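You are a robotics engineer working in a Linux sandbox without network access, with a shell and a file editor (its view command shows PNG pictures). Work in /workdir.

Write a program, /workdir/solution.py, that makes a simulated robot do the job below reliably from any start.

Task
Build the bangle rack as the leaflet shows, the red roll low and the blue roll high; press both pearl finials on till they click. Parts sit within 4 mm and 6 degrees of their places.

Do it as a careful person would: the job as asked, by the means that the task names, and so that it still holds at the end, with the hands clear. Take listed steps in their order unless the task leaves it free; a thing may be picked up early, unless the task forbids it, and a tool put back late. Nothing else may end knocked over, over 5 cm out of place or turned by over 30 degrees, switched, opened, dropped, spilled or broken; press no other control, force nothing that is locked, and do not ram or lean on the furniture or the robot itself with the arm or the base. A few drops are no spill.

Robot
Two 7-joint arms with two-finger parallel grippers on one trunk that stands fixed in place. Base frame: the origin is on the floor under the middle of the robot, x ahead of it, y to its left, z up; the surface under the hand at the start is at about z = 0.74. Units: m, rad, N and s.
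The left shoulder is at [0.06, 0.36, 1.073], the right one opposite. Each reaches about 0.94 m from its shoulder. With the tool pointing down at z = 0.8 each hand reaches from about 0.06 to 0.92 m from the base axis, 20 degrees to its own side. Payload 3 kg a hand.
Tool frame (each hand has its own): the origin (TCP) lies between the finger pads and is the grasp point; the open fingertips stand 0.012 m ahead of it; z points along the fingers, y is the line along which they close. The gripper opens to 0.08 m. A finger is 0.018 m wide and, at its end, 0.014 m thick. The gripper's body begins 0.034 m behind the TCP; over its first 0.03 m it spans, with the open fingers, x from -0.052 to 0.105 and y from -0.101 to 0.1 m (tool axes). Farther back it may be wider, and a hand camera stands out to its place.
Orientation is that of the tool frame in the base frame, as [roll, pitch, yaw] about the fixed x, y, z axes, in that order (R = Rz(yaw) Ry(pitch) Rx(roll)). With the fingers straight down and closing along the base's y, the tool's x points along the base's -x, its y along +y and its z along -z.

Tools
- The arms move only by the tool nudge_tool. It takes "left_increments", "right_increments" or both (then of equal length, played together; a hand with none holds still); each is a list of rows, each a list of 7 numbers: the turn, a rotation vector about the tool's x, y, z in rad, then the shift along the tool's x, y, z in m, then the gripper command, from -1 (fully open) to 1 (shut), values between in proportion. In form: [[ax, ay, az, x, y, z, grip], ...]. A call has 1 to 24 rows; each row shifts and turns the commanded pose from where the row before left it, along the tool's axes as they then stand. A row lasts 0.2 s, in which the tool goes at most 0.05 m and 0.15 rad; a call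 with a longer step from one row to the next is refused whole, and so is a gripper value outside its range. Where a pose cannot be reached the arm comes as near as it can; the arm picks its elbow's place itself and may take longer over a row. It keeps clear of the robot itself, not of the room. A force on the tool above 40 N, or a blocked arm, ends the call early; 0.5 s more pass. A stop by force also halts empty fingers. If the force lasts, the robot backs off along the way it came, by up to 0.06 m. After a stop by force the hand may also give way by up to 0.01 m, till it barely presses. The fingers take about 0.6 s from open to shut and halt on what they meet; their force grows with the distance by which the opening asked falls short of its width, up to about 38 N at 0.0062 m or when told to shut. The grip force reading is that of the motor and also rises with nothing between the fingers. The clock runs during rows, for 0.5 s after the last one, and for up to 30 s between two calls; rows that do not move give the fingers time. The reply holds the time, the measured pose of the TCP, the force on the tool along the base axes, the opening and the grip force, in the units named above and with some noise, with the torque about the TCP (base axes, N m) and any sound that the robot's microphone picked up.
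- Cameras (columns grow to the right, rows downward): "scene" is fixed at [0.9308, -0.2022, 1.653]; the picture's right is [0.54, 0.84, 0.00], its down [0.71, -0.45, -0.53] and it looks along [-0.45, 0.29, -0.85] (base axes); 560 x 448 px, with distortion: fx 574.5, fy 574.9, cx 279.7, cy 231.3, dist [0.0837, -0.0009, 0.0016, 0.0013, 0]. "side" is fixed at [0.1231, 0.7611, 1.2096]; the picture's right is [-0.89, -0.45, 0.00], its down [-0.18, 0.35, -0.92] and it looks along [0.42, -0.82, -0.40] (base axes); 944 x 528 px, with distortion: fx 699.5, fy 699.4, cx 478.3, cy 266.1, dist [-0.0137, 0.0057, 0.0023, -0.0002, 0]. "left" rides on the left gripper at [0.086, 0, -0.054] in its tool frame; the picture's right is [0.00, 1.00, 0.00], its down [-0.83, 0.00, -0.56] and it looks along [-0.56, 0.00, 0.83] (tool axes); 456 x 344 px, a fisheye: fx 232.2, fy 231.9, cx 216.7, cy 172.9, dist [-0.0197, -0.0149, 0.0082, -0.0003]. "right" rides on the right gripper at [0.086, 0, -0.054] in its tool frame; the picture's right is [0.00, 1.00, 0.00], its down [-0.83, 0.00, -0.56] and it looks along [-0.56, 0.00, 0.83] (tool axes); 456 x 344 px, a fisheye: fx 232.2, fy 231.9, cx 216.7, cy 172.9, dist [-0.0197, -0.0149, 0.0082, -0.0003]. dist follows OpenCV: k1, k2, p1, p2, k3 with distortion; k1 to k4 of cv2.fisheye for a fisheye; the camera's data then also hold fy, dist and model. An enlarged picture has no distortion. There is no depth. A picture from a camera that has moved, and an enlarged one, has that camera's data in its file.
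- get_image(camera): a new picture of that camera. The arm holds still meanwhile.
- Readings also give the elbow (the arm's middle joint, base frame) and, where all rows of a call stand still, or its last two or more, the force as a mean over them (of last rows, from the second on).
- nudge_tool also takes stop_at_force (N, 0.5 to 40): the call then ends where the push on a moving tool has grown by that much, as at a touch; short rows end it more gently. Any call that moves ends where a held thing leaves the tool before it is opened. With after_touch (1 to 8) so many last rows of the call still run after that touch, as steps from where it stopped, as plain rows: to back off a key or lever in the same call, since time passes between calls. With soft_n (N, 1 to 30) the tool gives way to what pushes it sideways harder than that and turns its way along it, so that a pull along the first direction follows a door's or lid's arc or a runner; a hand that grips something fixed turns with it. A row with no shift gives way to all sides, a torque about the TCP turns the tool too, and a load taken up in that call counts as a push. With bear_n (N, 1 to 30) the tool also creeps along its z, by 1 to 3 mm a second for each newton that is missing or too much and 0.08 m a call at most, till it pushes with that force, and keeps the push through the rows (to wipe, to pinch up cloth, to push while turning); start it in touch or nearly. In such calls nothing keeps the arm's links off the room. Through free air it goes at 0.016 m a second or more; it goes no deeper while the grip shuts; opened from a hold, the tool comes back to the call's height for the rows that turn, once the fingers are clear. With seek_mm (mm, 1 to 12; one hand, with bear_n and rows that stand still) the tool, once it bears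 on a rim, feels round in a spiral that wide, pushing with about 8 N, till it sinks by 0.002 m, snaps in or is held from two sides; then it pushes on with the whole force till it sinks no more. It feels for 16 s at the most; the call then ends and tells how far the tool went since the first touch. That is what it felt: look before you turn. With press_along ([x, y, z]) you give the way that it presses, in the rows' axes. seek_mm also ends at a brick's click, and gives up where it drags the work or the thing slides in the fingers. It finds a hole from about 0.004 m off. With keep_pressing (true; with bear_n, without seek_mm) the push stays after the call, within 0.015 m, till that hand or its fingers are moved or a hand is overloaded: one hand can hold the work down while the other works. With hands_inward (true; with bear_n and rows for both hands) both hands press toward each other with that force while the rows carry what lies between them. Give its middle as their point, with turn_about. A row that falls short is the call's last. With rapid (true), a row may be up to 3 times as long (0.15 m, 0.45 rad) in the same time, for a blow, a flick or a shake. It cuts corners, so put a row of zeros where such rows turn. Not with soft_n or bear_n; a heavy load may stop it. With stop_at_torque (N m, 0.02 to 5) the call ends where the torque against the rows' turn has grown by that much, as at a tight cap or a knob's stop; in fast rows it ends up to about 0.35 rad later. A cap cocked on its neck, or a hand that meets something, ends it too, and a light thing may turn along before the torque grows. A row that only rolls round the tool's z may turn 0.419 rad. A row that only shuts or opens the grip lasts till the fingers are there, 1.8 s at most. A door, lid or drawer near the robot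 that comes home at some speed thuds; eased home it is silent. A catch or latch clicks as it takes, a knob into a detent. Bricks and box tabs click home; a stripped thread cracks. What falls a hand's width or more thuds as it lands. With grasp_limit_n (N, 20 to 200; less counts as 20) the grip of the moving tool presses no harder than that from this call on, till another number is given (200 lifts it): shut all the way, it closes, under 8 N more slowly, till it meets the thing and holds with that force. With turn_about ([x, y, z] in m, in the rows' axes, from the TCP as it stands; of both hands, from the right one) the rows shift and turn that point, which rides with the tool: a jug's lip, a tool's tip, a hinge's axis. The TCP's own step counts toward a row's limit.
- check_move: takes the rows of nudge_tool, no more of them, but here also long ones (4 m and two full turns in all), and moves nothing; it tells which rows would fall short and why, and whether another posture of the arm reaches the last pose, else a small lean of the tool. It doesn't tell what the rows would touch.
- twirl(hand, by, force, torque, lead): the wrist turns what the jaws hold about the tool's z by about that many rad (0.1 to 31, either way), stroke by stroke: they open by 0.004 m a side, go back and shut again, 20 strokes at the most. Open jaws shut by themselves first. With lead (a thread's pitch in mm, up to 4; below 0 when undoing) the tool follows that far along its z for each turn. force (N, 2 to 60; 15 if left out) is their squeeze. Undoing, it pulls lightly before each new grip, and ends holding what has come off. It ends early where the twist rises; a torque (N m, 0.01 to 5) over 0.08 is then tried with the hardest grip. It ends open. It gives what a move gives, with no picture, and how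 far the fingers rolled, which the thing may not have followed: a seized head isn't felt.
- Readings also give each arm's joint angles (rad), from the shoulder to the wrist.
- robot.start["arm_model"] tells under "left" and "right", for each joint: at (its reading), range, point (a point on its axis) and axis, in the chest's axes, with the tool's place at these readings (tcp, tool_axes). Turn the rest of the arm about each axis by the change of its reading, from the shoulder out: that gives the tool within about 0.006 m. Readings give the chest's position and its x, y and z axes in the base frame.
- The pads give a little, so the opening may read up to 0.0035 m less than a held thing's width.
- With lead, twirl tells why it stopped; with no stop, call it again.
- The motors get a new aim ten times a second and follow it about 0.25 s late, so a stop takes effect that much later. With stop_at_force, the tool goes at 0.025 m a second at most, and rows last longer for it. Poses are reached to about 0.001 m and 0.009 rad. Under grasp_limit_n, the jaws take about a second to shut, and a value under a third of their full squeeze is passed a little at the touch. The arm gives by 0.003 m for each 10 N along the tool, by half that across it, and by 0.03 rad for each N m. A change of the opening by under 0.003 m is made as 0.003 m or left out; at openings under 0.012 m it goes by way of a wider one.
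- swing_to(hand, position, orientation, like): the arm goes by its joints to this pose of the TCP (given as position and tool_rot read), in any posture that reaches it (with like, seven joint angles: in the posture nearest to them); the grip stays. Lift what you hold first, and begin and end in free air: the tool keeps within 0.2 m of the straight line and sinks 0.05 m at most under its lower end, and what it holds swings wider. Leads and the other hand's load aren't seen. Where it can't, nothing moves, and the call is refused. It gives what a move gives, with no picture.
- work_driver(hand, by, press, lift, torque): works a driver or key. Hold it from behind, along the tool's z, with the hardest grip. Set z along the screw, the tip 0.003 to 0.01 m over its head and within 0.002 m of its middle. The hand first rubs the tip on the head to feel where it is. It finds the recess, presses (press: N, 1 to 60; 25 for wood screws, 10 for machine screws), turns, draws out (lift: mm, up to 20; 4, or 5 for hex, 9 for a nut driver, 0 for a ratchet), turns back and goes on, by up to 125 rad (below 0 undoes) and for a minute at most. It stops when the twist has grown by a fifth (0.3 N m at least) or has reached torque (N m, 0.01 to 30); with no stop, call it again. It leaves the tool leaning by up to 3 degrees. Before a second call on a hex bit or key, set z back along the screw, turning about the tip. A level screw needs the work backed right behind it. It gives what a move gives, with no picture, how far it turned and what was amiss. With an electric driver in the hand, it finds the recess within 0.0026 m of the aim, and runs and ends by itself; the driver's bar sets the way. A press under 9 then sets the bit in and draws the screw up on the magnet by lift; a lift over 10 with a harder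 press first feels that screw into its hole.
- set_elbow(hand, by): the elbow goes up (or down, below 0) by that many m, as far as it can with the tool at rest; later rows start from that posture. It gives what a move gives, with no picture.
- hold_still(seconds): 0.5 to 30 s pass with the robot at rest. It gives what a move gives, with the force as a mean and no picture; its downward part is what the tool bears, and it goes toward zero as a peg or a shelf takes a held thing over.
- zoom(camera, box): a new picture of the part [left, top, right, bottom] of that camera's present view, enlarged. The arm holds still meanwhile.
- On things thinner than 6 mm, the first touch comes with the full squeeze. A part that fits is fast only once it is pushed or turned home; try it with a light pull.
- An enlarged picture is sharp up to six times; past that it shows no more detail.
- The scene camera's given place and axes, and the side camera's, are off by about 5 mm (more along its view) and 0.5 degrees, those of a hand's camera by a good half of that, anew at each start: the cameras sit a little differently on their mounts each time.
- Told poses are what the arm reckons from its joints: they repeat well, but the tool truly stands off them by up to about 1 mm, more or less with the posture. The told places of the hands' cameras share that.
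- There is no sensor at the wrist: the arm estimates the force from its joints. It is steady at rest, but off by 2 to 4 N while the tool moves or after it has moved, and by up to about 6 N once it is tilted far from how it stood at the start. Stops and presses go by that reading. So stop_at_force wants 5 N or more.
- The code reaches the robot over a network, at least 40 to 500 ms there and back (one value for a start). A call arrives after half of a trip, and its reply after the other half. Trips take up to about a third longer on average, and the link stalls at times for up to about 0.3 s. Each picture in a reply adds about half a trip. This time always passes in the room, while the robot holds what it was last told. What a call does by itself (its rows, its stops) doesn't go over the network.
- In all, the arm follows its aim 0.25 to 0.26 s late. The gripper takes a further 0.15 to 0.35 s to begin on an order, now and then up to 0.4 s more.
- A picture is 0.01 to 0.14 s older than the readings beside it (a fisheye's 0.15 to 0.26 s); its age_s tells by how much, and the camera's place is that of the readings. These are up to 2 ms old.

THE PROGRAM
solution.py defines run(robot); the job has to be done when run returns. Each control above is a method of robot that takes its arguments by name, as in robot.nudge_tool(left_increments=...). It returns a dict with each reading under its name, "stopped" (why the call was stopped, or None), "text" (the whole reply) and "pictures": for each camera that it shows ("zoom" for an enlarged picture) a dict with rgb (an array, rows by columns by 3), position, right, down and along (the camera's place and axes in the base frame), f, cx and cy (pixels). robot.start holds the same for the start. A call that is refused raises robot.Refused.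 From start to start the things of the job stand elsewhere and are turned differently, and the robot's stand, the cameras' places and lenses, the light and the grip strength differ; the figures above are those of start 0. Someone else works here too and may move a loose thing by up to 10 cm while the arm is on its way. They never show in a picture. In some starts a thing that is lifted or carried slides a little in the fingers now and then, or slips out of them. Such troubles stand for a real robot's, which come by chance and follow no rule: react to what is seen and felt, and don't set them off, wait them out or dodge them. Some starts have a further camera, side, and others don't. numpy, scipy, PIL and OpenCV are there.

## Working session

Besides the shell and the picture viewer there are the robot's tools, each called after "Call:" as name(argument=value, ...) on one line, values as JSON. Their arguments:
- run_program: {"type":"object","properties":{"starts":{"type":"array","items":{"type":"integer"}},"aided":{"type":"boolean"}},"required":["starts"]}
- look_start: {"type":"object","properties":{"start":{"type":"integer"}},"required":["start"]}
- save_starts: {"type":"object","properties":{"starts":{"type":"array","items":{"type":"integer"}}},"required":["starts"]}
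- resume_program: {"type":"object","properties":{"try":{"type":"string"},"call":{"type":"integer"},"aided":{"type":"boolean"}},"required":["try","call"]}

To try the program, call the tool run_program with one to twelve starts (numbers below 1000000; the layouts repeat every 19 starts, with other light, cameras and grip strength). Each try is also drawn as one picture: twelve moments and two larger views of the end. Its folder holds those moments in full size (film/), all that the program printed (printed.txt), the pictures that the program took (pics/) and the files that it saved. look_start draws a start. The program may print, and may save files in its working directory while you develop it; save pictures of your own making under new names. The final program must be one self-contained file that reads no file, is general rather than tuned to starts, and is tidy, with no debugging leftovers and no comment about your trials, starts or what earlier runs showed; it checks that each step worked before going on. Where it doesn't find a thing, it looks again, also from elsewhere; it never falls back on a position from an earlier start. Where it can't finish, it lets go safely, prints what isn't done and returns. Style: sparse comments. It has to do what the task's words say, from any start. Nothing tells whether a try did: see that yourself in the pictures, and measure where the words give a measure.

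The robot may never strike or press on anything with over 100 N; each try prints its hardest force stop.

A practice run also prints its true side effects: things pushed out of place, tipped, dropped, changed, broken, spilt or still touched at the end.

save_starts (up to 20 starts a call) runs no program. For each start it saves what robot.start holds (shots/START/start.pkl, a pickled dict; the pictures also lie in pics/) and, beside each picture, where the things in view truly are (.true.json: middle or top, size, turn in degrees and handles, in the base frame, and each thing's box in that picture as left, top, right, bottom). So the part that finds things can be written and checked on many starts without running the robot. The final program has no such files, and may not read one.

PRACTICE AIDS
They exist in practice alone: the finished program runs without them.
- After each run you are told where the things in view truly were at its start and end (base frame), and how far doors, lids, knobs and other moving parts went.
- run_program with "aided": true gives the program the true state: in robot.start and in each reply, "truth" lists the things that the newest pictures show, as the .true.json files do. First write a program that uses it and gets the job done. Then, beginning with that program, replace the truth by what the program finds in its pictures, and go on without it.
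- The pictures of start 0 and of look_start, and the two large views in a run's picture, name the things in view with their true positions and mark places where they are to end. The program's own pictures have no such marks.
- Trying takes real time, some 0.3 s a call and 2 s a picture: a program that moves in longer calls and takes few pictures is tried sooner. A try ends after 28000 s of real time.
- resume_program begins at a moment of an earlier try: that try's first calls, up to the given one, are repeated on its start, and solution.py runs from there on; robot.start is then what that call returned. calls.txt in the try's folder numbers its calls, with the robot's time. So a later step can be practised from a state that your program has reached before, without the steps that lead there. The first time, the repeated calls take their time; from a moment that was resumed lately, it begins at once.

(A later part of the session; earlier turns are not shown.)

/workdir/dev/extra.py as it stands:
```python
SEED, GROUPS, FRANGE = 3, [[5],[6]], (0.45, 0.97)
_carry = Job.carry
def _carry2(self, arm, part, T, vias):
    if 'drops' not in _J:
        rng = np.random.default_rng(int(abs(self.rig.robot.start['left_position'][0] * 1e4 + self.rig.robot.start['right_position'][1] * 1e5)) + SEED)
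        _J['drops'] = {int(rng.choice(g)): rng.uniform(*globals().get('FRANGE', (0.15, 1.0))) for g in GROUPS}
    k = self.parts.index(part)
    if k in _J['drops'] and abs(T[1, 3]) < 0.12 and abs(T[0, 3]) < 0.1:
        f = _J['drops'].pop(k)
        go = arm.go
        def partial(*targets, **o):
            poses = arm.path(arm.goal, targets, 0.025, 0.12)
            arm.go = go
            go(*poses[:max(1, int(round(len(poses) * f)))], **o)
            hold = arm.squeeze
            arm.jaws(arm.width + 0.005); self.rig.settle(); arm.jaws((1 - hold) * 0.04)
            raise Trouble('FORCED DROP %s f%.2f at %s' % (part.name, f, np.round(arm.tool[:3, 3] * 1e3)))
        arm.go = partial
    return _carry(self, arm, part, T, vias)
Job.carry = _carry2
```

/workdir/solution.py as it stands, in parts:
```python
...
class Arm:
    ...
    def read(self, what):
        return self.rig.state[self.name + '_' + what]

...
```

```bash
cd /workdir/dev; sed -n 1191,1760p final.py
```

```text
# ---------------------------------------------------------------- the parts

YAWS = np.arange(24) * PI / 12
HOLDERS = [placed(0.04, 0.15 * s, 0, yaw) for s in (1, -1) for yaw in (0, PI)]
SLOTS = [placed(0, SLOT_Y * s, SEAT, yaw) for s in (1, -1) for yaw in (0, PI)]
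TABLE_SPOTS = [(x, s * y) for s in (1, -1) for x, y in ((-0.03, 0.38), (0.08, 0.38))]


class Part:
    """goals: its poses in the rack; entry: how far it sinks in there; slack: how far off it may sit;
    pinch: the opening asked to hold it; play: how much wider than it the jaws open to let go."""
    view_elevations, view_distance, most_tilt, pinch = [(0.9, 1.1)], 0.27, 0.8, 0.0
    twins, edge_weight = [np.eye(4)], 0
    loose_sigma = [0.01, 0.01, 0.01, 0.15, 0.1, 0.1]

    def __init__(self, name):
        self.name = name
        self.pose, self.last = None, np.zeros(3)
        self.done = False
        self.failed_grasps, self.rests = [], []
        self.missed_at = np.full(3, np.inf)

    @property
    def boxes(self):
        return Boxes() if self.pose is None else self.shape.boxes.at(self.pose)

    @property
    def points(self):
        return apply(self.pose, self.shape.points)

    @property
    def middle(self):
        return self.points.mean(0)

    def lose(self):
        if self.pose is not None:
            self.last = self.middle
        self.pose, self.done = None, False

    def width_in(self, hands):
        return np.full(np.shape(hands)[:-2], self.thickness)

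    def held_by(self, arm):
        return arm.width > max(self.thickness / 2, self.pinch + MM)

    def prepared(self, view):
        return view

    def variants(self, guess):
        return []

    def view_cost(self, ray):
        return abs(ray @ self.pose[:3, 0]) ** 2

    def fit(self, views, guess, sigma, reach, blockers):
        return fit_part(views, self.shape, guess, sigma, reach, blockers, self.shape.points.mean(0))

    def follow(self, view, blockers, reach):
        """Corrects the pose from a picture; tells whether the part is about where it was thought to be."""
        fit = self.fit([self.prepared(view)], self.pose, self.sigma, reach, blockers)
        if fit.share < 0.55 or fit.count < 20:
            return False
        self.pose = fit.pose
        return True

    def make_out(self, views, guesses, blockers, clutter, alike, least):
        """Fits the guesses and, if they fit poorly, whatever shows the part's colour."""
        def merit(fit):
            likelihood = np.exp(-2 * norm(fit.pose[:3, 3] - self.last)) * (1 if fit in expected else 0.9)
            return fit.count * (fit.share - 0.3) * likelihood

        prepared = [self.prepared(view) for view in views]
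        expected = [self.fit(prepared, T, self.sigma, 6 * MM, blockers) for T in guesses]
        variants = [T for guess in guesses for T in self.variants(guess)]
        fits = expected + [self.fit(prepared, T, self.sigma, 6 * MM, blockers) for T in variants]
        if max([fit.share for fit in fits if fit.count > 20], default=0) < 0.8:
            evidence = [Evidence(view, self.colour, clutter, alike) for view in views]
            found = hunt(self.shape, self.twins, self.edge_weight, evidence)
            fits += [self.fit(prepared, T, self.loose_sigma, 4 * MM, blockers) for T in found]
        fits = [fit for fit in fits if fit.count > 20 and fit.share > least]
        if fits:
            self.pose = max(fits, key=merit).pose
        return bool(fits)

    def in_hand(self, view, tool, blockers):
        """Corrects the pose of the held part, which may have slid or swung in the fingers."""
        view, pinch = self.prepared(view), tool @ pose((0, 0, 0.6 * TIP))

        def fits_from(swings, sigma):
            for slid, swing in product(self.slides, swings):
                guess = raised(self.pose, -slid)
                fit = fit_group([view], [(self.shape, guess)], pinch, sigma, 3 * MM, blockers, (0, 0, 0, *swing, 0))
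                fit.pose = fit.motion @ guess
                yield fit.share - 2 * norm(fit.pose[:3, 3] - self.pose[:3, 3]) - 0.2 * norm(fit.x[3:]), fit

        fits = list(fits_from([(0, 0)], self.hand_sigma))
        if max(fit.share for _, fit in fits) < 0.85:
            fits += fits_from(self.swings, self.swing_sigma)
        fit = max(fits, key=lambda f: f[0])[1]
        if fit.share > 0.5:
            self.pose = fit.pose
        return fit.share > 0.5

    def off(self, goals):
        """How far the part's far points are from the nearest of these poses."""
        return min(norm(apply(T, self.shape.points) - self.points, axis=1).max() for T in goals)


class Plate(Part):
    """It is taken by its faces or, where it has fallen flat, across its edges."""
    most_tilt = 1.6
    swings = list(product((0, 0.14, -0.14, 0.28, -0.28), (0, 0.12, -0.12)))
    swing_sigma = [0.006, 0.0015, 0.012, 0.12, 0.15, 0.04]

    def width_in(self, hands):
        return np.where(np.abs(hands[..., :3, 1] @ self.pose[:3, 1]) > 0.7, self.thickness, self.breadth)

    def view_cost(self, ray):
        return 1 - (ray @ self.pose[:3, 1]) ** 2

    def edge_holds(self, middle, closing, leans):
        """(cost, hand) in the part's frame, from either face and to several depths."""
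        holds = []
        for face, way, lean, (cost, depth) in product((1, -1), (1, -1), leans, ((1.0, -0.7), (0.5, 2), (0, 6))):
            up, across = np.array([0, face, 0]), way * np.array(closing)
            height = TIP * np.cos(lean) + 9 * MM * abs(np.sin(lean)) - self.thickness / 2 - depth * MM
            on_face = frame([np.cross(across, up), across, up], middle)
            holds.append((cost + 2, on_face @ hand_pose((0, 0, height), 0, (0, lean))))
        return holds

    def grasps(self):
        costs, hands = columns(self.holds())
        openings = self.width_in(self.pose @ hands) + self.play
        return [(cost, self.pose @ hand, opening) for cost, hand, opening in zip(costs, hands, openings)
                if tilt_of(self.pose @ hand) < 0.85 and gripper(opening).clearance(hand, self.shape.boxes) > 0.5 * MM]

    def flat_rests(self):
        """Flat on the table, turned so that it can be stood up."""
        centred = pose(-self.shape.points.mean(0))
        lays = [pose(r=(0, PI / 2, 0)) @ placed(0, 0, 0, face * PI / 2) @ centred for face in (1, -1)]
        return [(5, placed(x, y, TABLE + self.thickness / 2, yaw * np.sign(y)) @ T)
                for x, y in TABLE_SPOTS for yaw in YAWS[:9:2] for T in lays]


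class End(Plate):
    shape, colour, thickness, breadth, play = END, 'wood', 8 * MM, 50 * MM, 22 * MM
    entry, slack, sunk = TAB, 6 * MM, 8 * MM
    sigma = [0.005, 0.003, 0.002, 0.03, 0.02, 0.02]
    hand_sigma = [0.004, 0.001, 0.012, 0.005, 0.04, 0.005]
    slides = np.arange(0, 36, 7) * MM
    twins = [pose(r=(0, turn, 0)) @ pose(r=(0, 0, flip)) for turn in YAWS[::3] for flip in (0, PI)]
    edge_weight = 1.3

    def __init__(self, name, side):
        super().__init__(name)
        self.side = side
        self.goals = [placed(0, SLOT_Y * side, SEAT)]
        self.homes = [T for T in HOLDERS if T[1, 3] * side > 0]
        self.last = self.homes[0][:3, 3]

    def holds(self):
        holds = [(cost, hand_pose((x, 0, z), 0, (0, lean)))
                 for cost, x, z, lean in ((0, 0.027, 0.1035, -0.2), (0.8, 0.024, 0.111, 0), (1.3, 0.012, 0.111, 0))]
        if self.pose[2, 2] < 0.97:
            spots = np.array([(27, 103), (52, 112), (-10, 85), (-42, 62), (-42, 35), (52, 75), (52, 35), (0, 15)]) * MM
            holds += [(2, hand_pose((x, 0, z), yaw, (0, lean))) for x, z in spots for yaw in (0, PI) for lean in YAWS]
            for middle in ((0.045, 0, 0.1255), (0, 0, 0.0075)):
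                holds += self.edge_holds(middle, (1, 0, 0), (-0.3, 0, 0.25, 0.5, 0.7))
        return holds

    def resting_places(self, on_rack):
        return [(0, T) for T in HOLDERS + SLOTS] + self.flat_rests()


class Rail(Plate):
    shape, colour, thickness, breadth, play = RAIL, 'pink', 4 * MM, 28 * MM, 16 * MM
    entry, slack, sunk = 2 * RAIL_NOTCH, 4 * MM, 8 * MM
    sigma = [0.005, 0.003, 0.002, 0.04, 0.01, 0.02]
    hand_sigma = [0.001, 0.001, 0.01, 0.005, 0.04, 0.005]
    slides = np.arange(0, 22, 7) * MM
    twins = [np.eye(4), pose(r=(PI, 0, 0))]
    goals = [placed(0, 0, SEAT + RAIL_FLOOR - RAIL_NOTCH, yaw) for yaw in (-PI / 2, PI / 2)]
    homes = [placed(-0.11, 0, 0, yaw) for yaw in (-PI / 2, PI / 2)]

    def variants(self, guess):
        """It may lie farther along itself, or stand upright in its holder."""
        along, *beside = apply(inv(self.homes[0]), guess[:3, 3])
        upright = [self.homes[0] @ pose((along + x * MM, 0, 0)) for x in (-10, 0, 10) if norm(beside) < 10 * MM]
        return [guess @ pose((x * MM, 0, 0)) for x in (-24, -12, 12, 24)] + upright

    def holds(self):
        holds = [(30 * z + 60 * max(0, z - 0.022) + 20 * abs(x - 0.012) + 3 * abs(lean),
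                  hand_pose((0, 0, z), yaw) @ pose((x, 0, 0), (0, lean, 0)))
                 for z in (0.016, 0.019, 0.022, 0.028, 0.035) for x in (0.012, 0, -0.012, 0.035, -0.035, -0.055)
                 for yaw in (0, PI) for lean in (0, 0.3, -0.3)]
        if self.pose[2, 2] < 0.97:
            holds += [(cost + 1.5, pose((0, 0, 0.028), (PI, 0, 0)) @ hand) for cost, hand in holds]
            for x in (0, 0.025, -0.025, 0.05, -0.05):
                across = self.edge_holds((x, 0, 0.014), (0, 0, 1), (-0.25, 0, 0.4))
                holds += [(cost + 20 * abs(x), hand) for cost, hand in across]
        return holds

    def resting_places(self, on_rack):
        """In its holder or, to get at its faces, leaning in the notches of the blue roll."""
        x, floor = ROLL_NOTCH['blue']
        leaning = [(2, pose((x - 2.3 * MM * way, y, SEAT + floor + MM), (0, 0.35 * way, 0)) @ placed(0, 0, 0, yaw))
                   for way in (1, -1) for y in (0.012, -0.012) for yaw in (-PI / 2, PI / 2)]
        return [(0, T) for T in self.homes] + (leaning if on_rack else []) + self.flat_rests()


class BangleRoll(Part):
    shape, thickness, play = ROLL, 2 * ROLL_R, 10 * MM
    entry, slack, sunk = 22 * MM, 4.5 * MM, 6 * MM
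    sigma = [0.01, 0.01, 0.004, 1e-6, 0.08, 0.1]
    loose_sigma = [0.01, 0.01, 0.01, 1e-6, 0.1, 0.1]
    hand_sigma = [0.005, 0.001, 0.004, 1e-6, 0.06, 0.01]
    swing_sigma = [0.008, 0.001, 0.006, 1e-6, 0.2, 0.02]
    slides = [0, 7 * MM]
    swings = [(0, pitch) for pitch in (0.1, -0.1, 0.22, -0.22, 0.35, -0.35)]
    spins = [placed(0, 0, 0, yaw) @ pose(r=(spin, 0, 0)) for yaw in (0, PI) for spin in np.radians(range(-80, 81, 5))]
    homes = []

    def __init__(self, colour):
        super().__init__(colour + ' roll')
        self.colour = colour
        x, floor = ROLL_NOTCH[colour]
        self.goals = [placed(x, 0, SEAT + floor + AXLE_R, PI / 2) @ spin for spin in self.spins]

    def prepared(self, view):
        return flattened(view, self.colour)

    def off(self, goals):
        tips = np.array([[AXLE_HALF, 0, 0], [-AXLE_HALF, 0, 0]])
        return min(norm(apply(T, tips[::way]) - apply(self.pose, tips), axis=1).max() for T in goals for way in (1, -1))

    def grasps(self):
        along = self.pose[:3, 0]
        across = unit(np.cross([0, 0, 1], along))
        self.pose = frame([along, across, np.cross(along, across)], self.pose[:3, 3])
        return [(25 * abs(x) + abs(lean) + 80 * back + 30 * (0.05 - opening),
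                 self.pose @ hand_pose((x, 0, 0), yaw, (lean, 0)) @ pose((0, 0, MM - back)), opening)
                for x in np.arange(-0.048, 0.049, 0.012) for yaw in (0, PI) for lean in np.arange(-0.6, 0.61, 0.2)
                for back in (0, 0.004, 0.008) for opening in (0.05, 0.038)]

    def resting_places(self, on_rack):
        places = ((0.02, 0.235, 0.017), (-0.02, 0.195, ROLL_R), (0, 0.33, TABLE + ROLL_R), (0, 0.41, TABLE + ROLL_R))
        return [(0, placed(x, s * y, z) @ spin) for s in (1, -1) for x, y, z in places for spin in self.spins[::2]]


class Finial(Part):
    """It stands on its flat, or lies still with its hole at one of a few tilts."""
    shape, thickness, play = PEARL, 2 * PEARL_R, 12 * MM
    entry, slack, sunk = 8 * MM, 5 * MM, 4 * MM
    view_elevations, view_distance = [(1.5, 1.3, 1.1), (0.8, 0.62, 1.0)], 0.22
    steady_tilts = np.radians([0, 78, 120, 143, 180])
    pinch = 14 * MM  # jaws told to shut would shoot a slipping ball away

    def __init__(self):
        super().__init__('finial')
        self.goals, self.sweeps = [], []
        self.hunch = np.zeros(3)

    @property
    def tilt(self):
        return np.arccos(np.clip(self.pose[2, 2], -1, 1))

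    def eludes(self):
        return sum(norm(hand[:3, 3] - self.middle) < 0.015 for hand in self.failed_grasps) > 1

    def lay(self, middle, hole=(0, 0, -1)):
        """The hole is darkest toward its top, so it seems to face a little higher than it does."""
        tilt = self.steady_tilts[np.abs(self.steady_tilts + 0.1 - np.arccos(-hole[2])).argmin()]
        self.pose = placed(*middle, np.arctan2(hole[1], hole[0])) @ pose(r=(0, -tilt, 0))

    def view_cost(self, ray):
        return 2.5 * ray @ self.hunch

    def follow(self, view, blockers, reach):
        middle = find_ball(view, self.middle, reach + 4 * MM, blockers)
        if middle is None:
            return False
        eye = view.place
        shift = eye + (middle - eye) * (self.middle[2] - eye[2]) / (middle[2] - eye[2]) - self.middle
        self.pose = pose(shift) @ self.pose
        return norm(shift) < 3 * MM

    def in_hand(self, view, tool, blockers):
        about, sigma = frame(tool[:3, :3].T, self.middle), [0.003, 0.0004, 0.004, 1e-6, 1e-6, 1e-6]
        fits = [fit_group([view], [(PEARL, self.pose)], about, sigma, 1.5 * MM, blockers, (0, 0, z * MM, 0, 0, 0))
                for z in (0, 2.5, -2.5, 5, -5, 7.5)]
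        fit = max(fits, key=lambda f: f.share - 20 * norm(f.x[:3]))
        if fit.share > 0.5:
            self.pose = fit.motion @ self.pose
        return fit.share > 0.5

    def off(self, goals):
        return min([norm(T[:3, 3] - self.middle) for T in goals], default=np.inf)

    def grasps(self):
        if self.tilt > 0.3:
            way = np.arctan2(-self.pose[1, 2], -self.pose[0, 2]) if self.tilt < 3.1 else YAWS
            return (self.grasps_at(np.append(way, way + PI), np.radians([0, -12, 12, -23, 23, 33, 42]), 0.5)
                    + [(cost + 1, T, w) for cost, T, w in self.grasps_at(YAWS, (0, 0.25, -0.25), 2)])
        return self.grasps_at(YAWS, (0, 0.17, -0.17, 0.35, -0.35), 2)

    def grasps_at(self, yaws, leans, lean_cost):
        height, out = min(self.middle[2] - surface_at(self.middle), PEARL_R), []
        for lean in leans:
            depth = min(TIP - (height - 1.3 * MM - 8 * MM * abs(np.sin(lean))) / np.cos(lean), 9 * MM)
            out += [(lean_cost * abs(lean) + 150 * abs(x) + 40 * (0.034 - opening),
                     hand_pose(self.middle, yaw, (0, lean)) @ pose((x, 0, -d)), opening)
                    for d in {depth, 8.5 * MM if self.tilt > 0.3 else depth}
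                    for yaw in yaws for x in (0, 0.003, -0.003) for opening in (0.034, 0.025)]
        return out

    def resting_places(self, on_rack):
        """Near enough to upright to drop on its flat or, where there is room to turn it further, at a steady tilt."""
        table = [(x, s * y) for s in (1, -1) for x, y in ((-0.03, 0.35), (0.05, 0.39))]
        board = [(x, s * y) for s in (1, -1) for x, y in ((-0.06, 0.19), (-0.095, 0.225), (0.02, 0.235))]
        upright = [(4 * tilt ** 2, tilt) for tilt in np.radians([0, 11, 21] if self.tilt > 0.3 else [0])]
        steady = [(3 + 2 * tilt, tilt) for tilt in self.steady_tilts[1:] if tilt < self.tilt + 0.3]
        return [(cost, placed(x, y, surface_at((x, y)) + min(PEARL_R, PEARL_FLAT + 4.2 * MM * tilt), yaw)
                 @ pose(r=(0, -tilt, 0)))
                for spots, tilts, yaws in ((table + board, upright, YAWS[::2]), (table, steady, (PI / 2, -PI / 2)))
                for x, y in spots for cost, tilt in tilts for yaw in yaws]


# ---------------------------------------------------------------- planning

def way_out(hands, slant):
    """Poses on the hand's way to and from these: back along the fingers and, from slant on, straight up."""
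    steps = [(0, back) for back in np.arange(0.012, slant + APPROACH, 0.018)]
    steps += [(up, slant + APPROACH) for up in (0, 0.04, 0.1)]
    steps += [(up, slant) for up in (0.003, *np.arange(0.02, HIGH, 0.04))]
    return [raised(hands, up) @ pose((0, 0, -back)) for up, back in steps]


def room_costs(hands, openings, obstacles, slant=0.0):
    """A cost for how tight it is for the open hand to get to each pose and away; inf where it can't."""
    costs, openings = np.full(len(hands), np.inf), np.broadcast_to(openings, len(hands))
    for opening in set(openings):
        body, i = gripper(opening), np.flatnonzero(openings == opening)
        i = i[body.clearance(hands[i], obstacles, 2 * MM) > -0.6 * MM]
        gap = body.clearance(way_out(hands[i], slant), obstacles, 5 * MM).min(0)
        costs[i] = np.where(gap > 0.3 * MM, 3 * np.clip(1 - gap / (4 * MM), 0, 1) ** 1.5, np.inf)
    return costs


def tight_grasps(middle, obstacles, opening=0.024):
    """Grasps on a finial in a narrow place: for each yaw the roomiest of a grid, bettered by a random search."""
    random, span = np.random.default_rng(1), np.array([PI / 24, 0.35, 0.8, 6.5 * MM, 2 * MM])
    grid = span * list(product([0], [0], np.linspace(-1, 1, 25), np.linspace(-1, 1, 5), [-0.7]))
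    grasps = []
    for yaw in YAWS:
        tries = grid
        for spread in (0.6, 0.25, 0.1, 0):
            hands = np.array([hand_pose(middle, yaw + t[0], t[1:3]) @ pose((t[3], 0, t[4] - 7.5 * MM)) for t in tries])
            ways = [hands @ pose((0, 0, -back)) for back in (0, 0.02, SLANT)]
            gaps = gripper(opening).clearance(ways, obstacles, 3 * MM).min(0)
            costs = 0.5 + np.abs(tries) @ [0, 3, 1, 150, 0] - 100 * tries[:, 4]
            k = np.argmin(costs - 1500 * gaps)
            steps = spread * span * random.uniform(-1, 1, (50, 5)) * (random.random((50, 5)) < 0.6)
            tries = np.vstack([tries[k], np.clip(tries[k] + steps, -span, span)])
        grasps.append((costs[k], hands[k], opening))
    return grasps


def way_round(a, b):
    """Places to pass with a finial, so that it would not fall into the rack."""
    front = [np.array([-0.125, y]) for y in (0.14 * np.sign(a[1]), 0.14 * np.sign(b[1]))]
    beside = [np.array([b[0], 0.15 * np.sign(b[1])])] if b[2] > 0.1 else []
    for vias in (beside, front[1:] + beside, front + beside):
        corners = np.array([a[:2], *vias, beside[0] if beside else b[:2]])
        line = np.concatenate([np.linspace(p, q, 20) for p, q in zip(corners, corners[1:])])
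        if not (np.abs(line) < (0.075, 0.105)).all(1).any():
            return vias
    return beside


class Plan:
    def __init__(self, cost, arm, hand, opening, goal):
        self.cost, self.arm, self.hand, self.opening, self.goal = cost, arm, hand, opening, goal


def strain(arm, hand):
    """A cost for how awkward a pose is for the arm; inf where it is out of reach or too near the other arm."""
    q = arm.posture(hand)
    above = None if q is None else arm.posture(raised(hand, max(0.06, HIGH - hand[2, 3])))
    if above is None:
        return np.inf
    other = next(other for other in arm.rig.arms if other is not arm)
    spine = np.concatenate([arm.chain.spine(q), arm.chain.spine(above)])
    apart = norm(spine[:, None] - other.spine_at_rest, axis=2).min()
    if apart < 0.245 or apply(inv(arm.eye.board), spine)[:, 1].min() < WALL_Y + 0.08:
        return np.inf
    return (0.6 * max(0, arm.twist(hand) - 1.7) + 2 * max(0, 1.0 - q[3]) + max(0, 0.4 - q[5])
            + 6 * max(0, 0.33 - apart) + 2 * max(0, -hand[1, 3] * arm.side))


def repeats(hands, earlier, within):
    """How many of the earlier poses each of these is like."""
    return sum((np.abs(hands - T)[:, :3].max(1) < [0.3, 0.3, 0.3, within]).all(1) for T in earlier)


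def open_grasps(part, grasps, obstacles, slant=0.0):
    """Those of the (cost, hand's pose, opening) grasps that have room."""
    if not grasps:
        return []
    costs, hands, openings = columns(grasps)
    costs, widths = costs + room_costs(hands, openings, obstacles, slant), part.width_in(hands)
    for width in set(widths):
        i = np.flatnonzero((widths == width) & np.isfinite(costs))
        costs[i] += np.where(gripper(width).clearance(hands[i], obstacles, 2 * MM) > -0.6 * MM, 0, np.inf)
    costs += 1.5 * repeats(hands, part.failed_grasps, 0.008)
    return [grasp for grasp in zip(costs, hands, openings) if np.isfinite(grasp[0])]


def best_plan(arms, part, grasps, goals, obstacles, held=False):
    """The best way to move the part with one of the grasps to one of the (cost, pose) goals, or None."""
    if not (grasps and goals):
        return None
    costs, hands, openings = columns(grasps)
    extras, goals = columns(goals)
    moves = goals @ inv(part.pose)
    releases = part.width_in(hands) + part.play
    body = gripper(releases.min())
    tilts, lows = [np.transpose([measure(move @ hands) for move in moves]) for measure in (tilt_of, body.lowest)]
    turns = np.arccos(np.clip((np.trace(moves, axis1=1, axis2=2) - 2) / 2, -1, 1))
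    totals = costs[:, None] + extras + 0.5 * tilts + 0.15 * turns + norm(goals[:, :3, 3] - part.middle, axis=1)
    i, j = np.nonzero((tilts < part.most_tilt) & (lows > TABLE - 0.6 * MM))
    order = np.argsort(totals[i, j])[:6000]
    best, bound, strains = None, np.inf, {}

    def known_strain(arm, T):
        key = arm.name, tuple(np.round(T[:3] * [8, 8, 8, 100]).ravel())
        if key not in strains:
            strains[key] = strain(arm, T)
        return strains[key]

    for first in range(0, len(order), 150):
        a, b = i[order[first:first + 150]], j[order[first:first + 150]]
        if totals[a[0], b[0]] >= bound:
            break
        puts = moves[b] @ hands[a]
        for total, put, g, k in zip(totals[a, b] + room_costs(puts, releases[a], obstacles), puts, a, b):
            for arm in arms:
                cost = total
                for hand in [put] if held else [hands[g], put]:
                    cost += known_strain(arm, hand) if cost < bound else 0
                if cost < bound:
                    best, bound = Plan(cost, arm, hands[g], openings[g], goals[k]), cost - 0.05
    return best


def pushing_poses(middle, way):
    """(cost, pose) for the shut fingertips just behind a finial, to push it that way."""
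    ahead, aside, up = placed(0, 0, 0, way)[:3, :3].T
    leans = 0, 0.2, -0.2, 0.33, -0.33, 0.44, -0.44, 0.6, -0.6
    for quarter, skew, lean in product(range(4), (0, 0.26, -0.26), leans):
        hand = hand_pose(middle, way + quarter * PI / 2 + skew, (0, lean))
        to_middle = middle - apply(hand, list(product((-9, 9), (-14, 14), (0, 12))) * np.array(MM))
        behind = ahead * ((to_middle @ ahead).min() - PEARL_R - 2 * MM) + up * ((to_middle @ up).max() - 5.5 * MM)
        in_line = aside * (aside @ (middle - apply(hand, (0, 0, TIP))))
        for shift in (0, 6 * MM, -6 * MM):
            cost = 3 * abs(skew) + abs(lean) + 150 * abs(shift) + 0.5 * (quarter % 2)
            yield cost, pose(behind + in_line + shift * aside) @ hand


def best_sweep(arms, part, obstacles):
    """The best way to push a finial along its floor to where the open hand fits round it, or None."""
    options = []
    for way, length in product(YAWS, (0.03, 0.05, 0.08, 0.11)):
        steps = np.linspace(0, length, 19)[:, None] * placed(0, 0, 0, way)[:3, 0]
        track = part.middle + steps
        if obstacles.distance(track[2:] + [0, 0, 2 * MM]).min() < 7.5 * MM or np.ptp(surface_at(track)) > 0:
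            continue
        later_grasps = [hand_pose(track[-1] + [0, 0, 7 * MM], yaw) for yaw in YAWS]
        room = np.mean(gripper(0.034).clearance(later_grasps, obstacles, 2 * MM) > MM)
        if room == 0:
            continue
        costs, hands = columns(pushing_poses(part.middle, way))
        for step in steps[::3]:
            fits = gripper(0).clearance(pose(step) @ hands, obstacles, 2 * MM) > 0.3 * MM
            costs, hands = costs[fits], hands[fits]
        goals = pose(steps[-1]) @ hands
        costs += 10 * length - 3 * room + 2 * repeats(hands, part.sweeps, 0.015)
        costs += room_costs(hands, 0, obstacles, SLANT) + room_costs(goals, 0, obstacles, SLANT)
        options += zip(costs, hands, goals)
    plans = [Plan(cost + strain(arm, hand), arm, hand, 0, goal)
             for cost, hand, goal in sorted(options, key=lambda option: option[0])[:30] for arm in arms]
    return min([plan for plan in plans if plan.cost < np.inf], key=lambda plan: plan.cost, default=None)


# ---------------------------------------------------------------- the job

class Job:
    def __init__(self, robot):
        self.rig = Rig(robot)
        self.arms = self.rig.arms
        self.ends = [End('left end', 1), End('right end', -1)]
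        self.rail = Rail('tie rail')
        self.rolls = [BangleRoll('red'), BangleRoll('blue')]
        self.finials = [Finial(), Finial()]
        self.parts = self.ends + [self.rail] + self.rolls + self.finials
        self.leaflet = LEAFLET.at(placed(0.17, 0, TABLE))
        self.held, self.grip = None, None
        self.overviews, self.false_spots = [], []
        self.keep_clear = Boxes()

    def others(self, *without):
        return sum((part.boxes for part in self.parts if part not in without), Boxes())

    def obstacles(self, *without):
        return self.others(*without) + self.leaflet + FIXTURES + PLINTH.boxes + BOARD.boxes + ROOM

    # moving

    def use(self, arm):
        for other in self.arms:
            if other is not arm:
                other.park()
        return arm

    def free_way(self, arm, start, targets, body, obstacles, margin):
        poses = arm.path(start, targets, 0.012, 0.1)
        return body.clearance(poses, obstacles, margin * 1.01).min() >= margin

    def travel(self, arm, T):
        """The empty hand goes to a pose that is open from above."""
        self.use(arm)
        way = arm.coordinates(T) - arm.coordinates(arm.goal)
        short = norm(way[:2]) < 0.22 and abs(way[3]) < 1.2 and arm.easy_way([T])
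        if short and self.free_way(arm, arm.goal, [T], gripper(arm.width), self.obstacles(), 0.012):
            arm.go(T)
        else:
            arm.swing_over(T)

    def carry(self, arm, part, T, vias):
        """The held part goes to a pose, no higher than it needs to with room for a slide in the fingers."""
        load = part.shape.boxes.at(inv(arm.tool) @ part.pose)
        body, obstacles = gripper(arm.width) + load, self.obstacles(part)
        at, poses = arm.goal, []
        for xy, lowest in [(xy, at[2, 3]) for xy in vias] + [(T[:2, 3], max(at[2, 3], T[2, 3]))]:
            to = pose((*(xy - T[:2, 3]), 0)) @ T
            lowest = max(lowest, at[2, 3])
            for z in np.arange(lowest, lowest + 0.3, 0.01):
                a, b = raised(at, z - at[2, 3]), raised(to, z - to[2, 3])
                if all(self.free_way(arm, raised(a, -sag), [raised(b, -sag)], boxes, obstacles, 4 * MM)
                       for boxes, sag in ((load, SAG), (body, 0))) and \
                        body.clearance([raised(b, up) for up in (0.03, 0.06, 0.1, 0.14)], obstacles).min() > 4 * MM:
                    break
            poses += [a, b]
            at = b
        if arm.easy_way(poses + [T]):
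            arm.go(*poses, T, step=0.025, turn=0.12)
        else:
            arm.swing_over(T, HIGH + 0.5 * norm(load.corners(), axis=2).max())

    # looking

    def find_board(self):
        for arm in self.arms:
            arm.eye.board = placed(0, 0, BOARD_HEIGHT)
            arm.park()
        scene = self.rig.scene
        scene.board = placed(0, 0, BOARD_HEIGHT)
        view = self.rig.picture(scene)
        xs, ys, yaws = np.arange(0.3, 0.8, 0.004), np.arange(-0.3, 0.3, 0.004), np.radians(range(-40, 41, 4))
        score, T = match_board(view, xs, ys, yaws)
        if score < 0.5:
```

```bash
cd /workdir/dev; sed -n 1760,2281p final.py
```

```text
        if score < 0.5:
            raise Trouble('the work board is not in sight')
        for eye in [scene] + [arm.eye for arm in self.arms]:
            eye.board = eye.board @ T

    def go_to_look(self, arm, T):
        try:
            if self.use(arm).width < 0.075:
                arm.rise()
                arm.jaws(0.08)
            self.travel(arm, T)
        except OutOfReach:
            return False
        return True

    def overview(self, p, points=None):
        """A picture from high over a place, by the arm on that side; a wide one unless points are given."""
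        ways = (1.45, -0.3), (1.3, -0.3), (1.3, -1.0), (1.15, -0.5), (1.0, -0.5), (1.45, -2.0)
        for arm, (elevation, yaw) in product(sorted(self.arms, key=lambda arm: -arm.side * p[1]), ways):
            T = arm.viewpoint(np.array([p[0], p[1], 0]), yaw * arm.side, elevation, 0.33)
            T = raised(T, max(0, HIGH - T[2, 3]))
            if gripper(0.08).clearance(T, self.obstacles()) > 0.015 and strain(arm, T) < 1 and self.go_to_look(arm, T):
                return arm.look(points)
        return None

    def calibrate(self, arm):
        self.use(arm).calibrate()
        views = [self.overview((x, y * arm.side)) for x, y in ((0.04, 0.07), (-0.03, 0.3))]
        self.overviews += [view for view in views if view]

    def survey(self):
        views = self.overviews
        for end in self.ends:
            end.pose = end.homes[0]
        for part in self.parts[:3]:
            self.spot(part, views)
        score, T = find_leaflet(views, self.others())
        if score > 0.08:
            self.leaflet = LEAFLET.at(T)
        for part in self.parts:
            if part.pose is None and not self.spot(part, views):
                self.search(part)

    def make_out(self, part, views, guesses, least):
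        clutter = self.others(part) + FIXTURES
        alike = self.leaflet + clutter if isinstance(part, End) else self.leaflet
        return part.make_out(views, guesses, self.obstacles(part), clutter, alike, least)

    def spot(self, part, views):
        """A first pose for a part from wide pictures."""
        part.pose = None
        if not isinstance(part, Finial):
            return self.make_out(part, views, part.goals[:1] + part.homes, 0.35 if part in self.rolls else 0.5)
        pegs = [T[:3, 3] for T in self.free_pegs() if norm(T[:2, 3] - part.last[:2]) < 0.04]
        for p in pegs + likely_spots(views, self.obstacles(part))[:4]:
            if all(norm(p - q) > 0.008 for q in self.false_spots):
                part.pose = pose(p)
                if self.study(part):
                    return True
                self.false_spots.append(p)
        part.pose = None
        return False

    def search(self, part):
        """Looks for a part from round its last place, then from over all the table."""
        part.lose()
        self.false_spots, views = [], []
        near = [part.last[:2] + step for step in ((0, 0), (0.05, -0.11), (0.05, 0.11))]
        far = [(x, y) for x, side in ((0.1, 0.0), (-0.12, 0.12), (0.1, 0.22), (-0.05, 0.38), (0.15, 0.42))
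               for y in {side, -side}]
        for view in filter(None, map(self.overview, near + sorted(far, key=lambda p: norm(p - near[0])))):
            views.append(view)
            if isinstance(part, Finial):
                found = self.spot(part, [view])
            else:
                found = len(views) > 1 and self.spot(part, views[-3:]) and self.study(part, [view])
            if found:
                return
            part.pose = None
        raise Trouble('the %s is not to be found' % part.name)

    def viewpoints(self, part, rays):
        """(arm, pose, ray) for clear looks at the part from a new side, the best first."""
        obstacles, blockers, body = self.obstacles(), self.obstacles(part), gripper(0.08)
        points, middle, options = part.points[::max(1, len(part.points) // 40)], part.middle, []
        elevations = part.view_elevations[min(len(rays), len(part.view_elevations) - 1)]
        for arm, yaw, (rank, elevation) in product(self.arms, YAWS, enumerate(elevations)):
            T = arm.viewpoint(middle, yaw, elevation, part.view_distance)
            eye = arm.camera_at(T)[:3, 3]
            ray = unit(middle - eye)
            apart = min([norm(ray - other) for other in rays], default=2)
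            hidden = blockers.hide(points + (eye - points) * 0.015, eye).mean()
            if apart > 0.3 and hidden < 0.4:
                cost = (3 * hidden + 0.5 * rank + part.view_cost(ray) + 2 * max(0, 0.85 - apart) + 0.5 * arm.parked
                        + 0.1 * arm.twist(T) + 0.5 * norm(T[:3, 3] - arm.goal[:3, 3]) + 4 * max(0, -arm.side * T[1, 3]))
                options += [(cost + 0.3 * abs(aside), arm, yaw, elevation, aside, ray) for aside in (0, 0.6, -0.6)]
        for _, arm, yaw, elevation, aside, ray in sorted(options, key=lambda o: o[0]):
            T = arm.viewpoint(middle, yaw, elevation, part.view_distance, aside)
            column = [raised(T, up) for up in np.arange(0, max(0.01, HIGH - T[2, 3]), 0.04)]
            if body.clearance(column, obstacles).min() > 0.015 and max(strain(arm, T), strain(arm, column[-1])) < 0.7:
                yield arm, T, ray

    def close_look(self, part, rays):
        for arm, T, ray in islice(self.viewpoints(part, rays), 0, 24, 8):
            if self.go_to_look(arm, T):
                rays.append(ray)
                return arm.look(part.middle + (part.points - part.middle) * 1.1, 44)
        return None

    def study(self, part, earlier=()):
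        """Close looks from several sides, till two agree; tells whether the part is there."""
        if isinstance(part, Finial):
            return self.study_finial(part)
        views, rays = list(earlier), []
        while len(rays) < 4:
            view, before = self.close_look(part, rays), part.pose
            if view is None:
                break
            views.append(view)
            if not self.make_out(part, views[-2:], [before], 0.5):
                return False
            if len(rays) > 1 and part.off([before]) < 8 * MM:
                break
        return bool(rays)

    def study_finial(self, part):
        """Finds its middle and the way its hole faces; a standing one is low and, from above, plain and round."""
        sightings, rays, blockers = [], [], self.obstacles(part)
        part.hunch = np.zeros(3)
        while len(rays) < 5:
            view = self.close_look(part, rays)
            if view is None:
                break
            middle = find_ball(view, part.middle, 16 * MM if len(sightings) < 2 else 7 * MM, blockers)
            if middle is None:
                if len(rays) > 2 * len(sightings):
                    return False
                continue
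            sightings.append((view, middle))
            p, miss = meeting(sightings)
            if miss > 3 * MM:
                return False
            part.lay(p)
            if len(sightings) < 2:
                continue
            hole, plainness = find_hole(sightings, blockers)
            low = p[2] - surface_at(p) < 8.7 * MM
            part.hunch = hole * (plainness > (0.12 if low else 0.04))
            if plainness > 0.33:
                part.lay(p, hole)
            stands = low and plainness < 0.12 and any(unit(view.place - p)[2] > 0.95 for view, _ in sightings)
            if stands or plainness > 1 or len(sightings) > 3 and not 0.25 < plainness < 0.6:
                break
        taken = [other.pose for other in self.finials if other is not part and other.pose is not None]
        if len(sightings) < 2 or part.off(taken) < 12 * MM:
            return False
        return part.middle[2] - surface_at(part.middle) > 4 * MM and blockers.distance(part.middle[None])[0] < 14 * MM

    def locate(self, part):
        if part.pose is None or not self.study(part):
            self.search(part)

    # handling

    def confirm(self, arm, part):
        """A last look before the grasp; passed over where it has failed once at a place that closer looks upheld."""
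        before, middle = part.pose, part.middle
        view = arm.look(middle + (part.points - middle) * 1.1, 60)
        if part.follow(view, self.obstacles(part), 4 * MM) and part.off([before]) < 5 * MM:
            return
        part.pose = before
        if norm(part.missed_at - middle) > 4 * MM:
            part.missed_at = middle
            raise Trouble('the %s is not seen where it lay' % part.name)

    def take(self, part, plan):
        straight, slanted = [room_costs(plan.hand[None], plan.opening, self.obstacles(part), s)[0] for s in (0, SLANT)]
        slant = SLANT if isinstance(part, Finial) and slanted < straight else 0
        arm, grip, back = plan.arm, inv(part.pose) @ plan.hand, pose((0, 0, -APPROACH - slant))
        part.failed_grasps.append(plan.hand)
        self.travel(arm, raised(plan.hand @ back, 0.015))
        arm.jaws(plan.opening)
        self.confirm(arm, part)
        hand = part.pose @ grip
        arm.go(hand @ back)
        if arm.touch(hand, 7) and norm(arm.tool[:3, 3] - hand[:3, 3]) > 2.5 * MM:
            arm.go(hand @ back)
            raise Trouble('the fingers met something on the way to the %s' % part.name)
        if not (-4.5 * MM < arm.jaws(part.pinch) - part.width_in(hand) < 1.5 * MM and part.held_by(arm)):
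            arm.jaws(plan.opening)
            arm.go(hand @ back)
            raise Trouble('the fingers did not close on the %s' % part.name)
        part.failed_grasps.pop()
        self.held, self.grip = (arm, part), inv(arm.tool) @ part.pose
        self.grip[1, 3] -= (inv(arm.tool) @ hand)[1, 3]
        arm.go(arm.goal @ pose((0, 0, -slant)) if slant else raised(arm.goal, 0.03), step=0.015)
        self.check_hold()

    def check_hold(self):
        """Looks at the held part and brings its pose up to date."""
        arm, part = self.held
        part.pose = arm.tool @ self.grip
        if part.held_by(arm):
            near = part.points[norm(part.points - arm.camera_at(arm.tool)[:3, 3], axis=1) < 0.125]
            view = arm.look(near if len(near) else part.points, 90)
            part.pose = arm.tool @ self.grip
            if part.in_hand(view, arm.tool, self.obstacles(part)):
                self.grip = inv(arm.tool) @ part.pose
        if not part.held_by(arm):
            raise Trouble('the %s slipped out of the fingers' % part.name)

    def bring(self, choices, height):
        """Carries the held part over the best (cost, pose) goal of the first choice that has one; gives that pose."""
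        arm, part = self.held
        part.pose = arm.tool @ self.grip
        for goals in choices:
            plan = best_plan([arm], part, [(0.0, arm.tool, 0.0)], goals, self.obstacles(part), True)
            if plan:
                vias = way_round(part.middle, plan.goal[:3, 3]) if isinstance(part, Finial) else []
                self.carry(arm, part, raised(plan.goal @ inv(self.grip), height), vias)
                return plan.goal
        raise Trouble('the %s cannot be put down as it is held' % part.name)

    def let_go(self):
        arm, part = self.held
        part.pose = arm.tool @ self.grip
        self.held = None
        arm.jaws(part.width_in(arm.tool) + part.play)
        arm.go(arm.goal @ pose((0, 0, -APPROACH)), step=0.015)

    def set_down(self):
        """At a resting place, or just over one if the fingers stand out too far, or else on the table as it is held."""
        arm, part = self.held
        places = self.resting_places(part)
        lowest = min(gripper(0.08).lowest(arm.tool), part.shape.boxes.lowest(part.pose))
        as_held = pose((*-part.middle[:2], MM - lowest)) @ part.pose
        choices = [[(cost, raised(T, up)) for cost, T in places] for up in (0, 3 * MM, 6 * MM)]
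        on_table = [(0, placed(x, y, TABLE, yaw) @ as_held) for x, y in TABLE_SPOTS for yaw in YAWS]
        choices.append(self.free(part, on_table))
        goal = self.bring(choices, {Finial: 0.01, End: TAB + SAG}.get(type(part), 0.005 + SAG))
        part.rests.append(goal)
        if isinstance(part, Plate) and goal[2, 2] > 0.999:
            self.lower_in(goal)
        else:
            self.check_hold()
            arm.touch(raised(goal @ inv(self.grip), -0.002), 5)
        self.let_go()

    def seen_goal(self, goal):
        """The goal as this hand's camera finds it from the parts that make it."""
        arm, part = self.held
        ends = [end for end in self.ends if end.done and not isinstance(part, End)]
        if isinstance(part, Finial):
            ends = [end for end in ends if end.side * goal[1, 3] > 0]
        things = [(END, end.goals[0]) for end in ends] or [(PLINTH, np.eye(4))]
        points = np.concatenate([apply(T, shape.points) for shape, T in things])
        near = points[norm(points - goal[:3, 3], axis=1) < (0.04 if isinstance(part, Finial) else 0.1)]
        view = arm.look(near, 90)
        sigma = [0.0015, 0.0015, 0.0006, 0.003, 0.003, 0.005]
        fit = fit_group([view], things, pose(goal[:3, 3]), sigma, 2 * MM, self.others(*ends))
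        return fit.motion @ goal if fit.share > 0.5 else goal

    def put_in(self, headroom):
        part = self.held[1]
        self.lower_in(self.bring([[(0, T) for T in part.goals]], part.entry + headroom))

    def lower_in(self, goal):
        """Lowers the held part into a slot or onto a peg, by feel if it keeps landing on the rim."""
        arm, part = self.held
        for by_feel in (False, False, True, True):
            self.check_hold()
            seen = self.seen_goal(goal)
            hand = seen @ inv(self.grip)
            arm.go(raised(hand, max(arm.goal[2, 3] - hand[2, 3], part.entry + 0.005)), raised(hand, part.entry + 0.005))
            self.rig.settle()
            arm.touch(raised(hand, -0.005), 8)
            if by_feel and isinstance(part, (End, Finial)) and arm.tool[2, 3] > hand[2, 3] + 4 * MM:
                arm.seek(10, 3 * MM)
            self.check_hold()
            if part.middle[2] - apply(seen, part.shape.points)[:, 2].mean() < part.sunk or self.clicked():
                return
            arm.go(raised(arm.tool, 0.012))
        raise Trouble('the %s does not go into its place' % part.name)

    def recover(self):
        """After a trouble: leaves nothing in the fingers and gets the hands up."""
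        for arm in self.arms:
            if arm.astray():
                arm.lose_aim()
        if self.held:
            arm, part = self.held
            part.pose = arm.tool @ self.grip
            if part.held_by(arm):
                try:
                    arm.go(raised(arm.goal, 0.02))
                    self.check_hold()
                    self.set_down()
                except Trouble:
                    if self.held and part.held_by(arm):
                        arm.touch(raised(arm.tool, TABLE - arm.tool[2, 3]), 6)
            if self.held:
                self.held = None
                arm.jaws(arm.width + 0.02)
                part.lose()
        for arm in self.arms:
            arm.rise()

    def free(self, part, places):
        """Those of the (cost, pose) places that no loose part is near; one that was tried before costs more."""
        built = [other for other in self.parts if other.done]
        poses = np.array([T for _, T in places])
        gaps = part.shape.boxes.clearance(poses, self.others(part, *built) + self.keep_clear, 0.07)
        gaps[part.shape.boxes.clearance(poses, self.others(part) + self.leaflet) < -MM] = 0
        costs = np.array([cost for cost, _ in places]) + 20 * (0.07 - gaps)
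        for rest in part.rests:
            same_tilt = np.abs(poses[:, 2, 2] - rest[2, 2]) < 0.01
            costs += 2 * same_tilt * (norm(poses[:, :3, 3] - rest[:3, 3], axis=1) < 0.05)
        return [(cost, T) for cost, T, gap in zip(costs, poses, gaps) if gap > 0.015]

    def resting_places(self, part):
        return self.free(part, part.resting_places(all(end.done for end in self.ends)))

    def plan(self, part, goals, obstacles):
        grasps = open_grasps(part, part.grasps(), obstacles)
        plan = best_plan(self.arms, part, grasps, goals, obstacles)
        if isinstance(part, Finial) and (plan is None or plan.cost > 2.5 and part.tilt < 0.3):
            grasps += open_grasps(part, tight_grasps(part.middle, obstacles), obstacles, SLANT)
            plan = best_plan(self.arms, part, grasps, goals, obstacles)
        return plan

    def plan_aside(self, part, built=(), gone=()):
        """The plan to move the part to a free place, now or once some parts are built in or taken away."""
        obstacles = sum((other.shape.boxes.at(other.goals[0]) for other in built), self.obstacles(part, *built, *gone))
        return self.plan(part, self.resting_places(part), obstacles)

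    def in_the_way(self, part):
        """What has to go for the part to be taken: a loose part, or the last ones of a rack that shuts it in."""
        loose = [other for other in self.parts if other is not part and other.pose is not None and not other.done]
        upper = [other for other in self.parts[4:1:-1] if other is not part and other.done]
        ends = [end for end in self.ends if end is not part and end.done and end.side in self.bare_sides()]
        choices = [[other] for other in loose] + [upper[:count + 1] for count in range(len(upper))]
        choices += [upper + [end] for end in ends] + [upper + ends] * (len(ends) > 1)
        return next((gone for gone in choices if self.plan_aside(part, gone=gone) and self.plan_aside(gone[0])), [])

    def make_room(self, part):
        self.keep_clear = Boxes.of((-70, 70, -70, 70, -300, 300)).at(pose(part.middle))
        for other in self.in_the_way(part):
            self.locate(other)
            self.set_aside(other, False)
            self.locate(other)
        self.keep_clear = Boxes()
        self.locate(part)

    def sweep(self, part):
        """Pushes a finial out of a narrow place with the shut fingertips; tells whether there is a way to."""
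        plan = best_sweep(self.arms, part, self.obstacles(part)) if len(part.sweeps) < 5 else None
        if plan is None:
            return False
        arm, back = plan.arm, pose((0, 0, -APPROACH - SLANT))
        part.sweeps.append(plan.hand)
        self.travel(arm, raised(plan.hand @ back, 0.015))
        arm.jaws(0)
        arm.go(plan.hand @ back)
        if not arm.touch(plan.hand, 7) or norm(arm.tool[:3, 3] - plan.hand[:3, 3]) < 2.5 * MM:
            arm.touch(plan.goal, 7)
            part.pose = pose((*(arm.tool - plan.hand)[:2, 3], 0)) @ part.pose
        arm.go(arm.goal @ back)
        return True

    def set_aside(self, part, make_room=True):
        plan = self.plan_aside(part)
        if isinstance(part, Finial) and (plan is None or part.eludes()) and self.sweep(part):
            return
        if plan is None and make_room:
            self.make_room(part)
            plan = self.plan_aside(part)
        if plan is None:
            raise Trouble('there is no room to take the %s' % part.name)
        part.done = False
        self.take(part, plan)
        self.set_down()

    def bare_sides(self):
        return [s for s in (1, -1) if not any(f.done and f.middle[1] * s > 0 for f in self.finials)]

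    def free_pegs(self):
        return [placed(PEG[0], s * SLOT_Y, SEAT + END_TOP + PEARL_FLAT, yaw) for s in self.bare_sides() for yaw in YAWS]

    def plan_build(self, part):
        return self.plan(part, [(0, T) for T in part.goals], self.obstacles(part))

    def clear_ahead(self):
        """Moves loose parts out of places where the growing rack would shut them in."""
        for part in self.rolls + self.finials:
            steps = [other for other in self.parts[:min(self.parts.index(part), 5)] if not other.done]
            if part.done or not steps:
                continue
            if part.pose is None:
                self.locate(part)

            def cost_after(count):
                plan = self.plan_aside(part, steps[:count])
                return plan.cost if plan else np.inf

            now = cost_after(0)
            if now + 1 < cost_after(len(steps)) and all(now < cost_after(n) + 0.5 for n in range(1, len(steps))):
                self.locate(part)
                self.set_aside(part)
                self.locate(part)

    def build(self, part):
        for _ in range(5):
            if part is not self.next_part():
                return
            self.locate(part)
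            if self.sits(part):
                return
            plan = self.plan_build(part)
            if plan is None:
                self.set_aside(part)
                continue
            self.take(part, plan)
            self.put_in(SAG)
            self.let_go()
        raise Trouble('the %s does not get into its place' % part.name)

    def sits(self, part):
        part.done = part.off(part.goals) < part.slack
        return part.done

    def mount(self, part):
        """Turns a finial till it stands free on its flat, sets it on a peg and presses it till it clicks."""
        part.goals, forces = self.free_pegs(), [34, 25]
        for _ in range(9):
            if part is not self.next_part():
                return
            self.locate(part)
            self.rig.sounds.clear()
            stands = part.tilt < 0.3 and self.obstacles(part).distance(part.middle[None] + [0, 0, 0.004])[0] > 10 * MM
            plan = self.plan_build(part) if stands else None
            if plan:
                self.take(part, plan)
                self.put_in(0.014)
                if not self.clicked():
                    plan.arm.jaws(0)
                    plan.arm.push(raised(plan.arm.goal, -0.012), 24)
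                self.let_go()
            elif part.tilt > 0.3 or part.off(part.goals) > part.slack:
                self.set_aside(part)
            elif forces:
                self.press_on(part, forces.pop())
            else:
                print('a finial is pressed on its peg, but no click was heard')
                break
            if self.clicked():
                break
        else:
            raise Trouble('a finial does not get onto its peg')
        part.pose, part.done = min(part.goals, key=lambda T: part.off([T])), True
        self.rig.sounds.clear()

    def press_on(self, part, force):
        peg = min(part.goals, key=lambda T: part.off([T]))[:3, 3]
        tops = [hand_pose(peg + [0, 0, PEARL_R + TIP], yaw) for yaw in YAWS[::3]]
        arm, top = min(product(self.arms, tops), key=lambda option: strain(*option) + option[0].parked)
        self.travel(arm, raised(top, 0.02))
        arm.jaws(0)
        arm.push(raised(top, -0.014), force)
        arm.go(raised(top, 0.02))

    def clicked(self):
        return any(word in sound for sound in self.rig.sounds for word in ('snap', 'click'))

    def inspect(self):
        """Looks the rack over, more closely where in doubt, and marks the parts that have left their places."""
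        view = self.overview((0.03, 0), np.concatenate([part.points for part in self.parts]) * [1.15, 1.15, 1])
        for part in self.parts[2:]:
            before = part.pose
            if not (view and part.follow(view, self.obstacles(part), 3 * MM) and self.sits(part)):
                part.pose = before
                part.done = self.study(part) and self.sits(part)

    def attempt(self, step, tries):
        for count in range(1, tries + 1):
            try:
                if count > 1:
                    self.recover()
                return step()
            except MISHAPS as trouble:
                print('trouble:', trouble)
        raise Trouble('gave up after %d tries' % tries)

    def next_part(self):
        return next((part for part in self.parts if not part.done), None)

    def complete(self):
        for part in islice(iter(self.next_part, None), 20):
            if isinstance(part, Finial):
                self.attempt(lambda: self.mount(part), 6)
            else:
                self.attempt(self.clear_ahead, 4)
                self.attempt(lambda: self.build(part), 6)

    def run(self):
        self.attempt(self.find_board, 2)
        for arm in self.arms:
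            self.attempt(lambda: self.calibrate(arm), 3)
        self.attempt(self.survey, 3)
        self.complete()
        self.attempt(self.inspect, 2)
        self.complete()


def run(robot):
    job = Job(robot)
    for step in [job.run, job.recover] + [arm.park for arm in job.arms]:
        try:
            step()
        except MISHAPS as trouble:
            print('stopped:', trouble)
    missing = [part.name for part in job.parts if not part.done]
    print('not done: ' + ', '.join(missing) if missing else 'the rack is built')
```

```bash
cd /workdir/dev; cat drop.py; (echo "SEED, GROUPS, FRANGE = 3, [[5],[6]], (0.9, 1.0)"; cat drop.py) > extra.py; sh mk.sh extra.py; python3 -c "import ast;ast.parse(open('../solution.py').read())"; cat mk.sh
```

```text
_carry = Job.carry
def _carry2(self, arm, part, T, vias):
    if 'drops' not in _J:
        rng = np.random.default_rng(int(abs(self.rig.robot.start['left_position'][0] * 1e4 + self.rig.robot.start['right_position'][1] * 1e5)) + SEED)
        _J['drops'] = {int(rng.choice(g)): rng.uniform(*globals().get('FRANGE', (0.15, 1.0))) for g in GROUPS}
    k = self.parts.index(part)
    if k in _J['drops'] and abs(T[1, 3]) < 0.12 and abs(T[0, 3]) < 0.1:
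        f = _J['drops'].pop(k)
        go = arm.go
        def partial(*targets, **o):
            poses = arm.path(arm.goal, targets, 0.025, 0.12)
            arm.go = go
            go(*poses[:max(1, int(round(len(poses) * f)))], **o)
            hold = arm.squeeze
            arm.jaws(arm.width + 0.005); self.rig.settle(); arm.jaws((1 - hold) * 0.04)
            raise Trouble('FORCED DROP %s f%.2f at %s' % (part.name, f, np.round(arm.tool[:3, 3] * 1e3)))
        arm.go = partial
    return _carry(self, arm, part, T, vias)
Job.carry = _carry2
cd /workdir/dev; cat s1_geom.py s2_see.py s2b_find.py s3_arm.py s4_parts.py s5_job.py > final.py; cat final.py dbg.py dbg2.py $1 > ../solution.py; python3 -m py_compile ../solution.py
```

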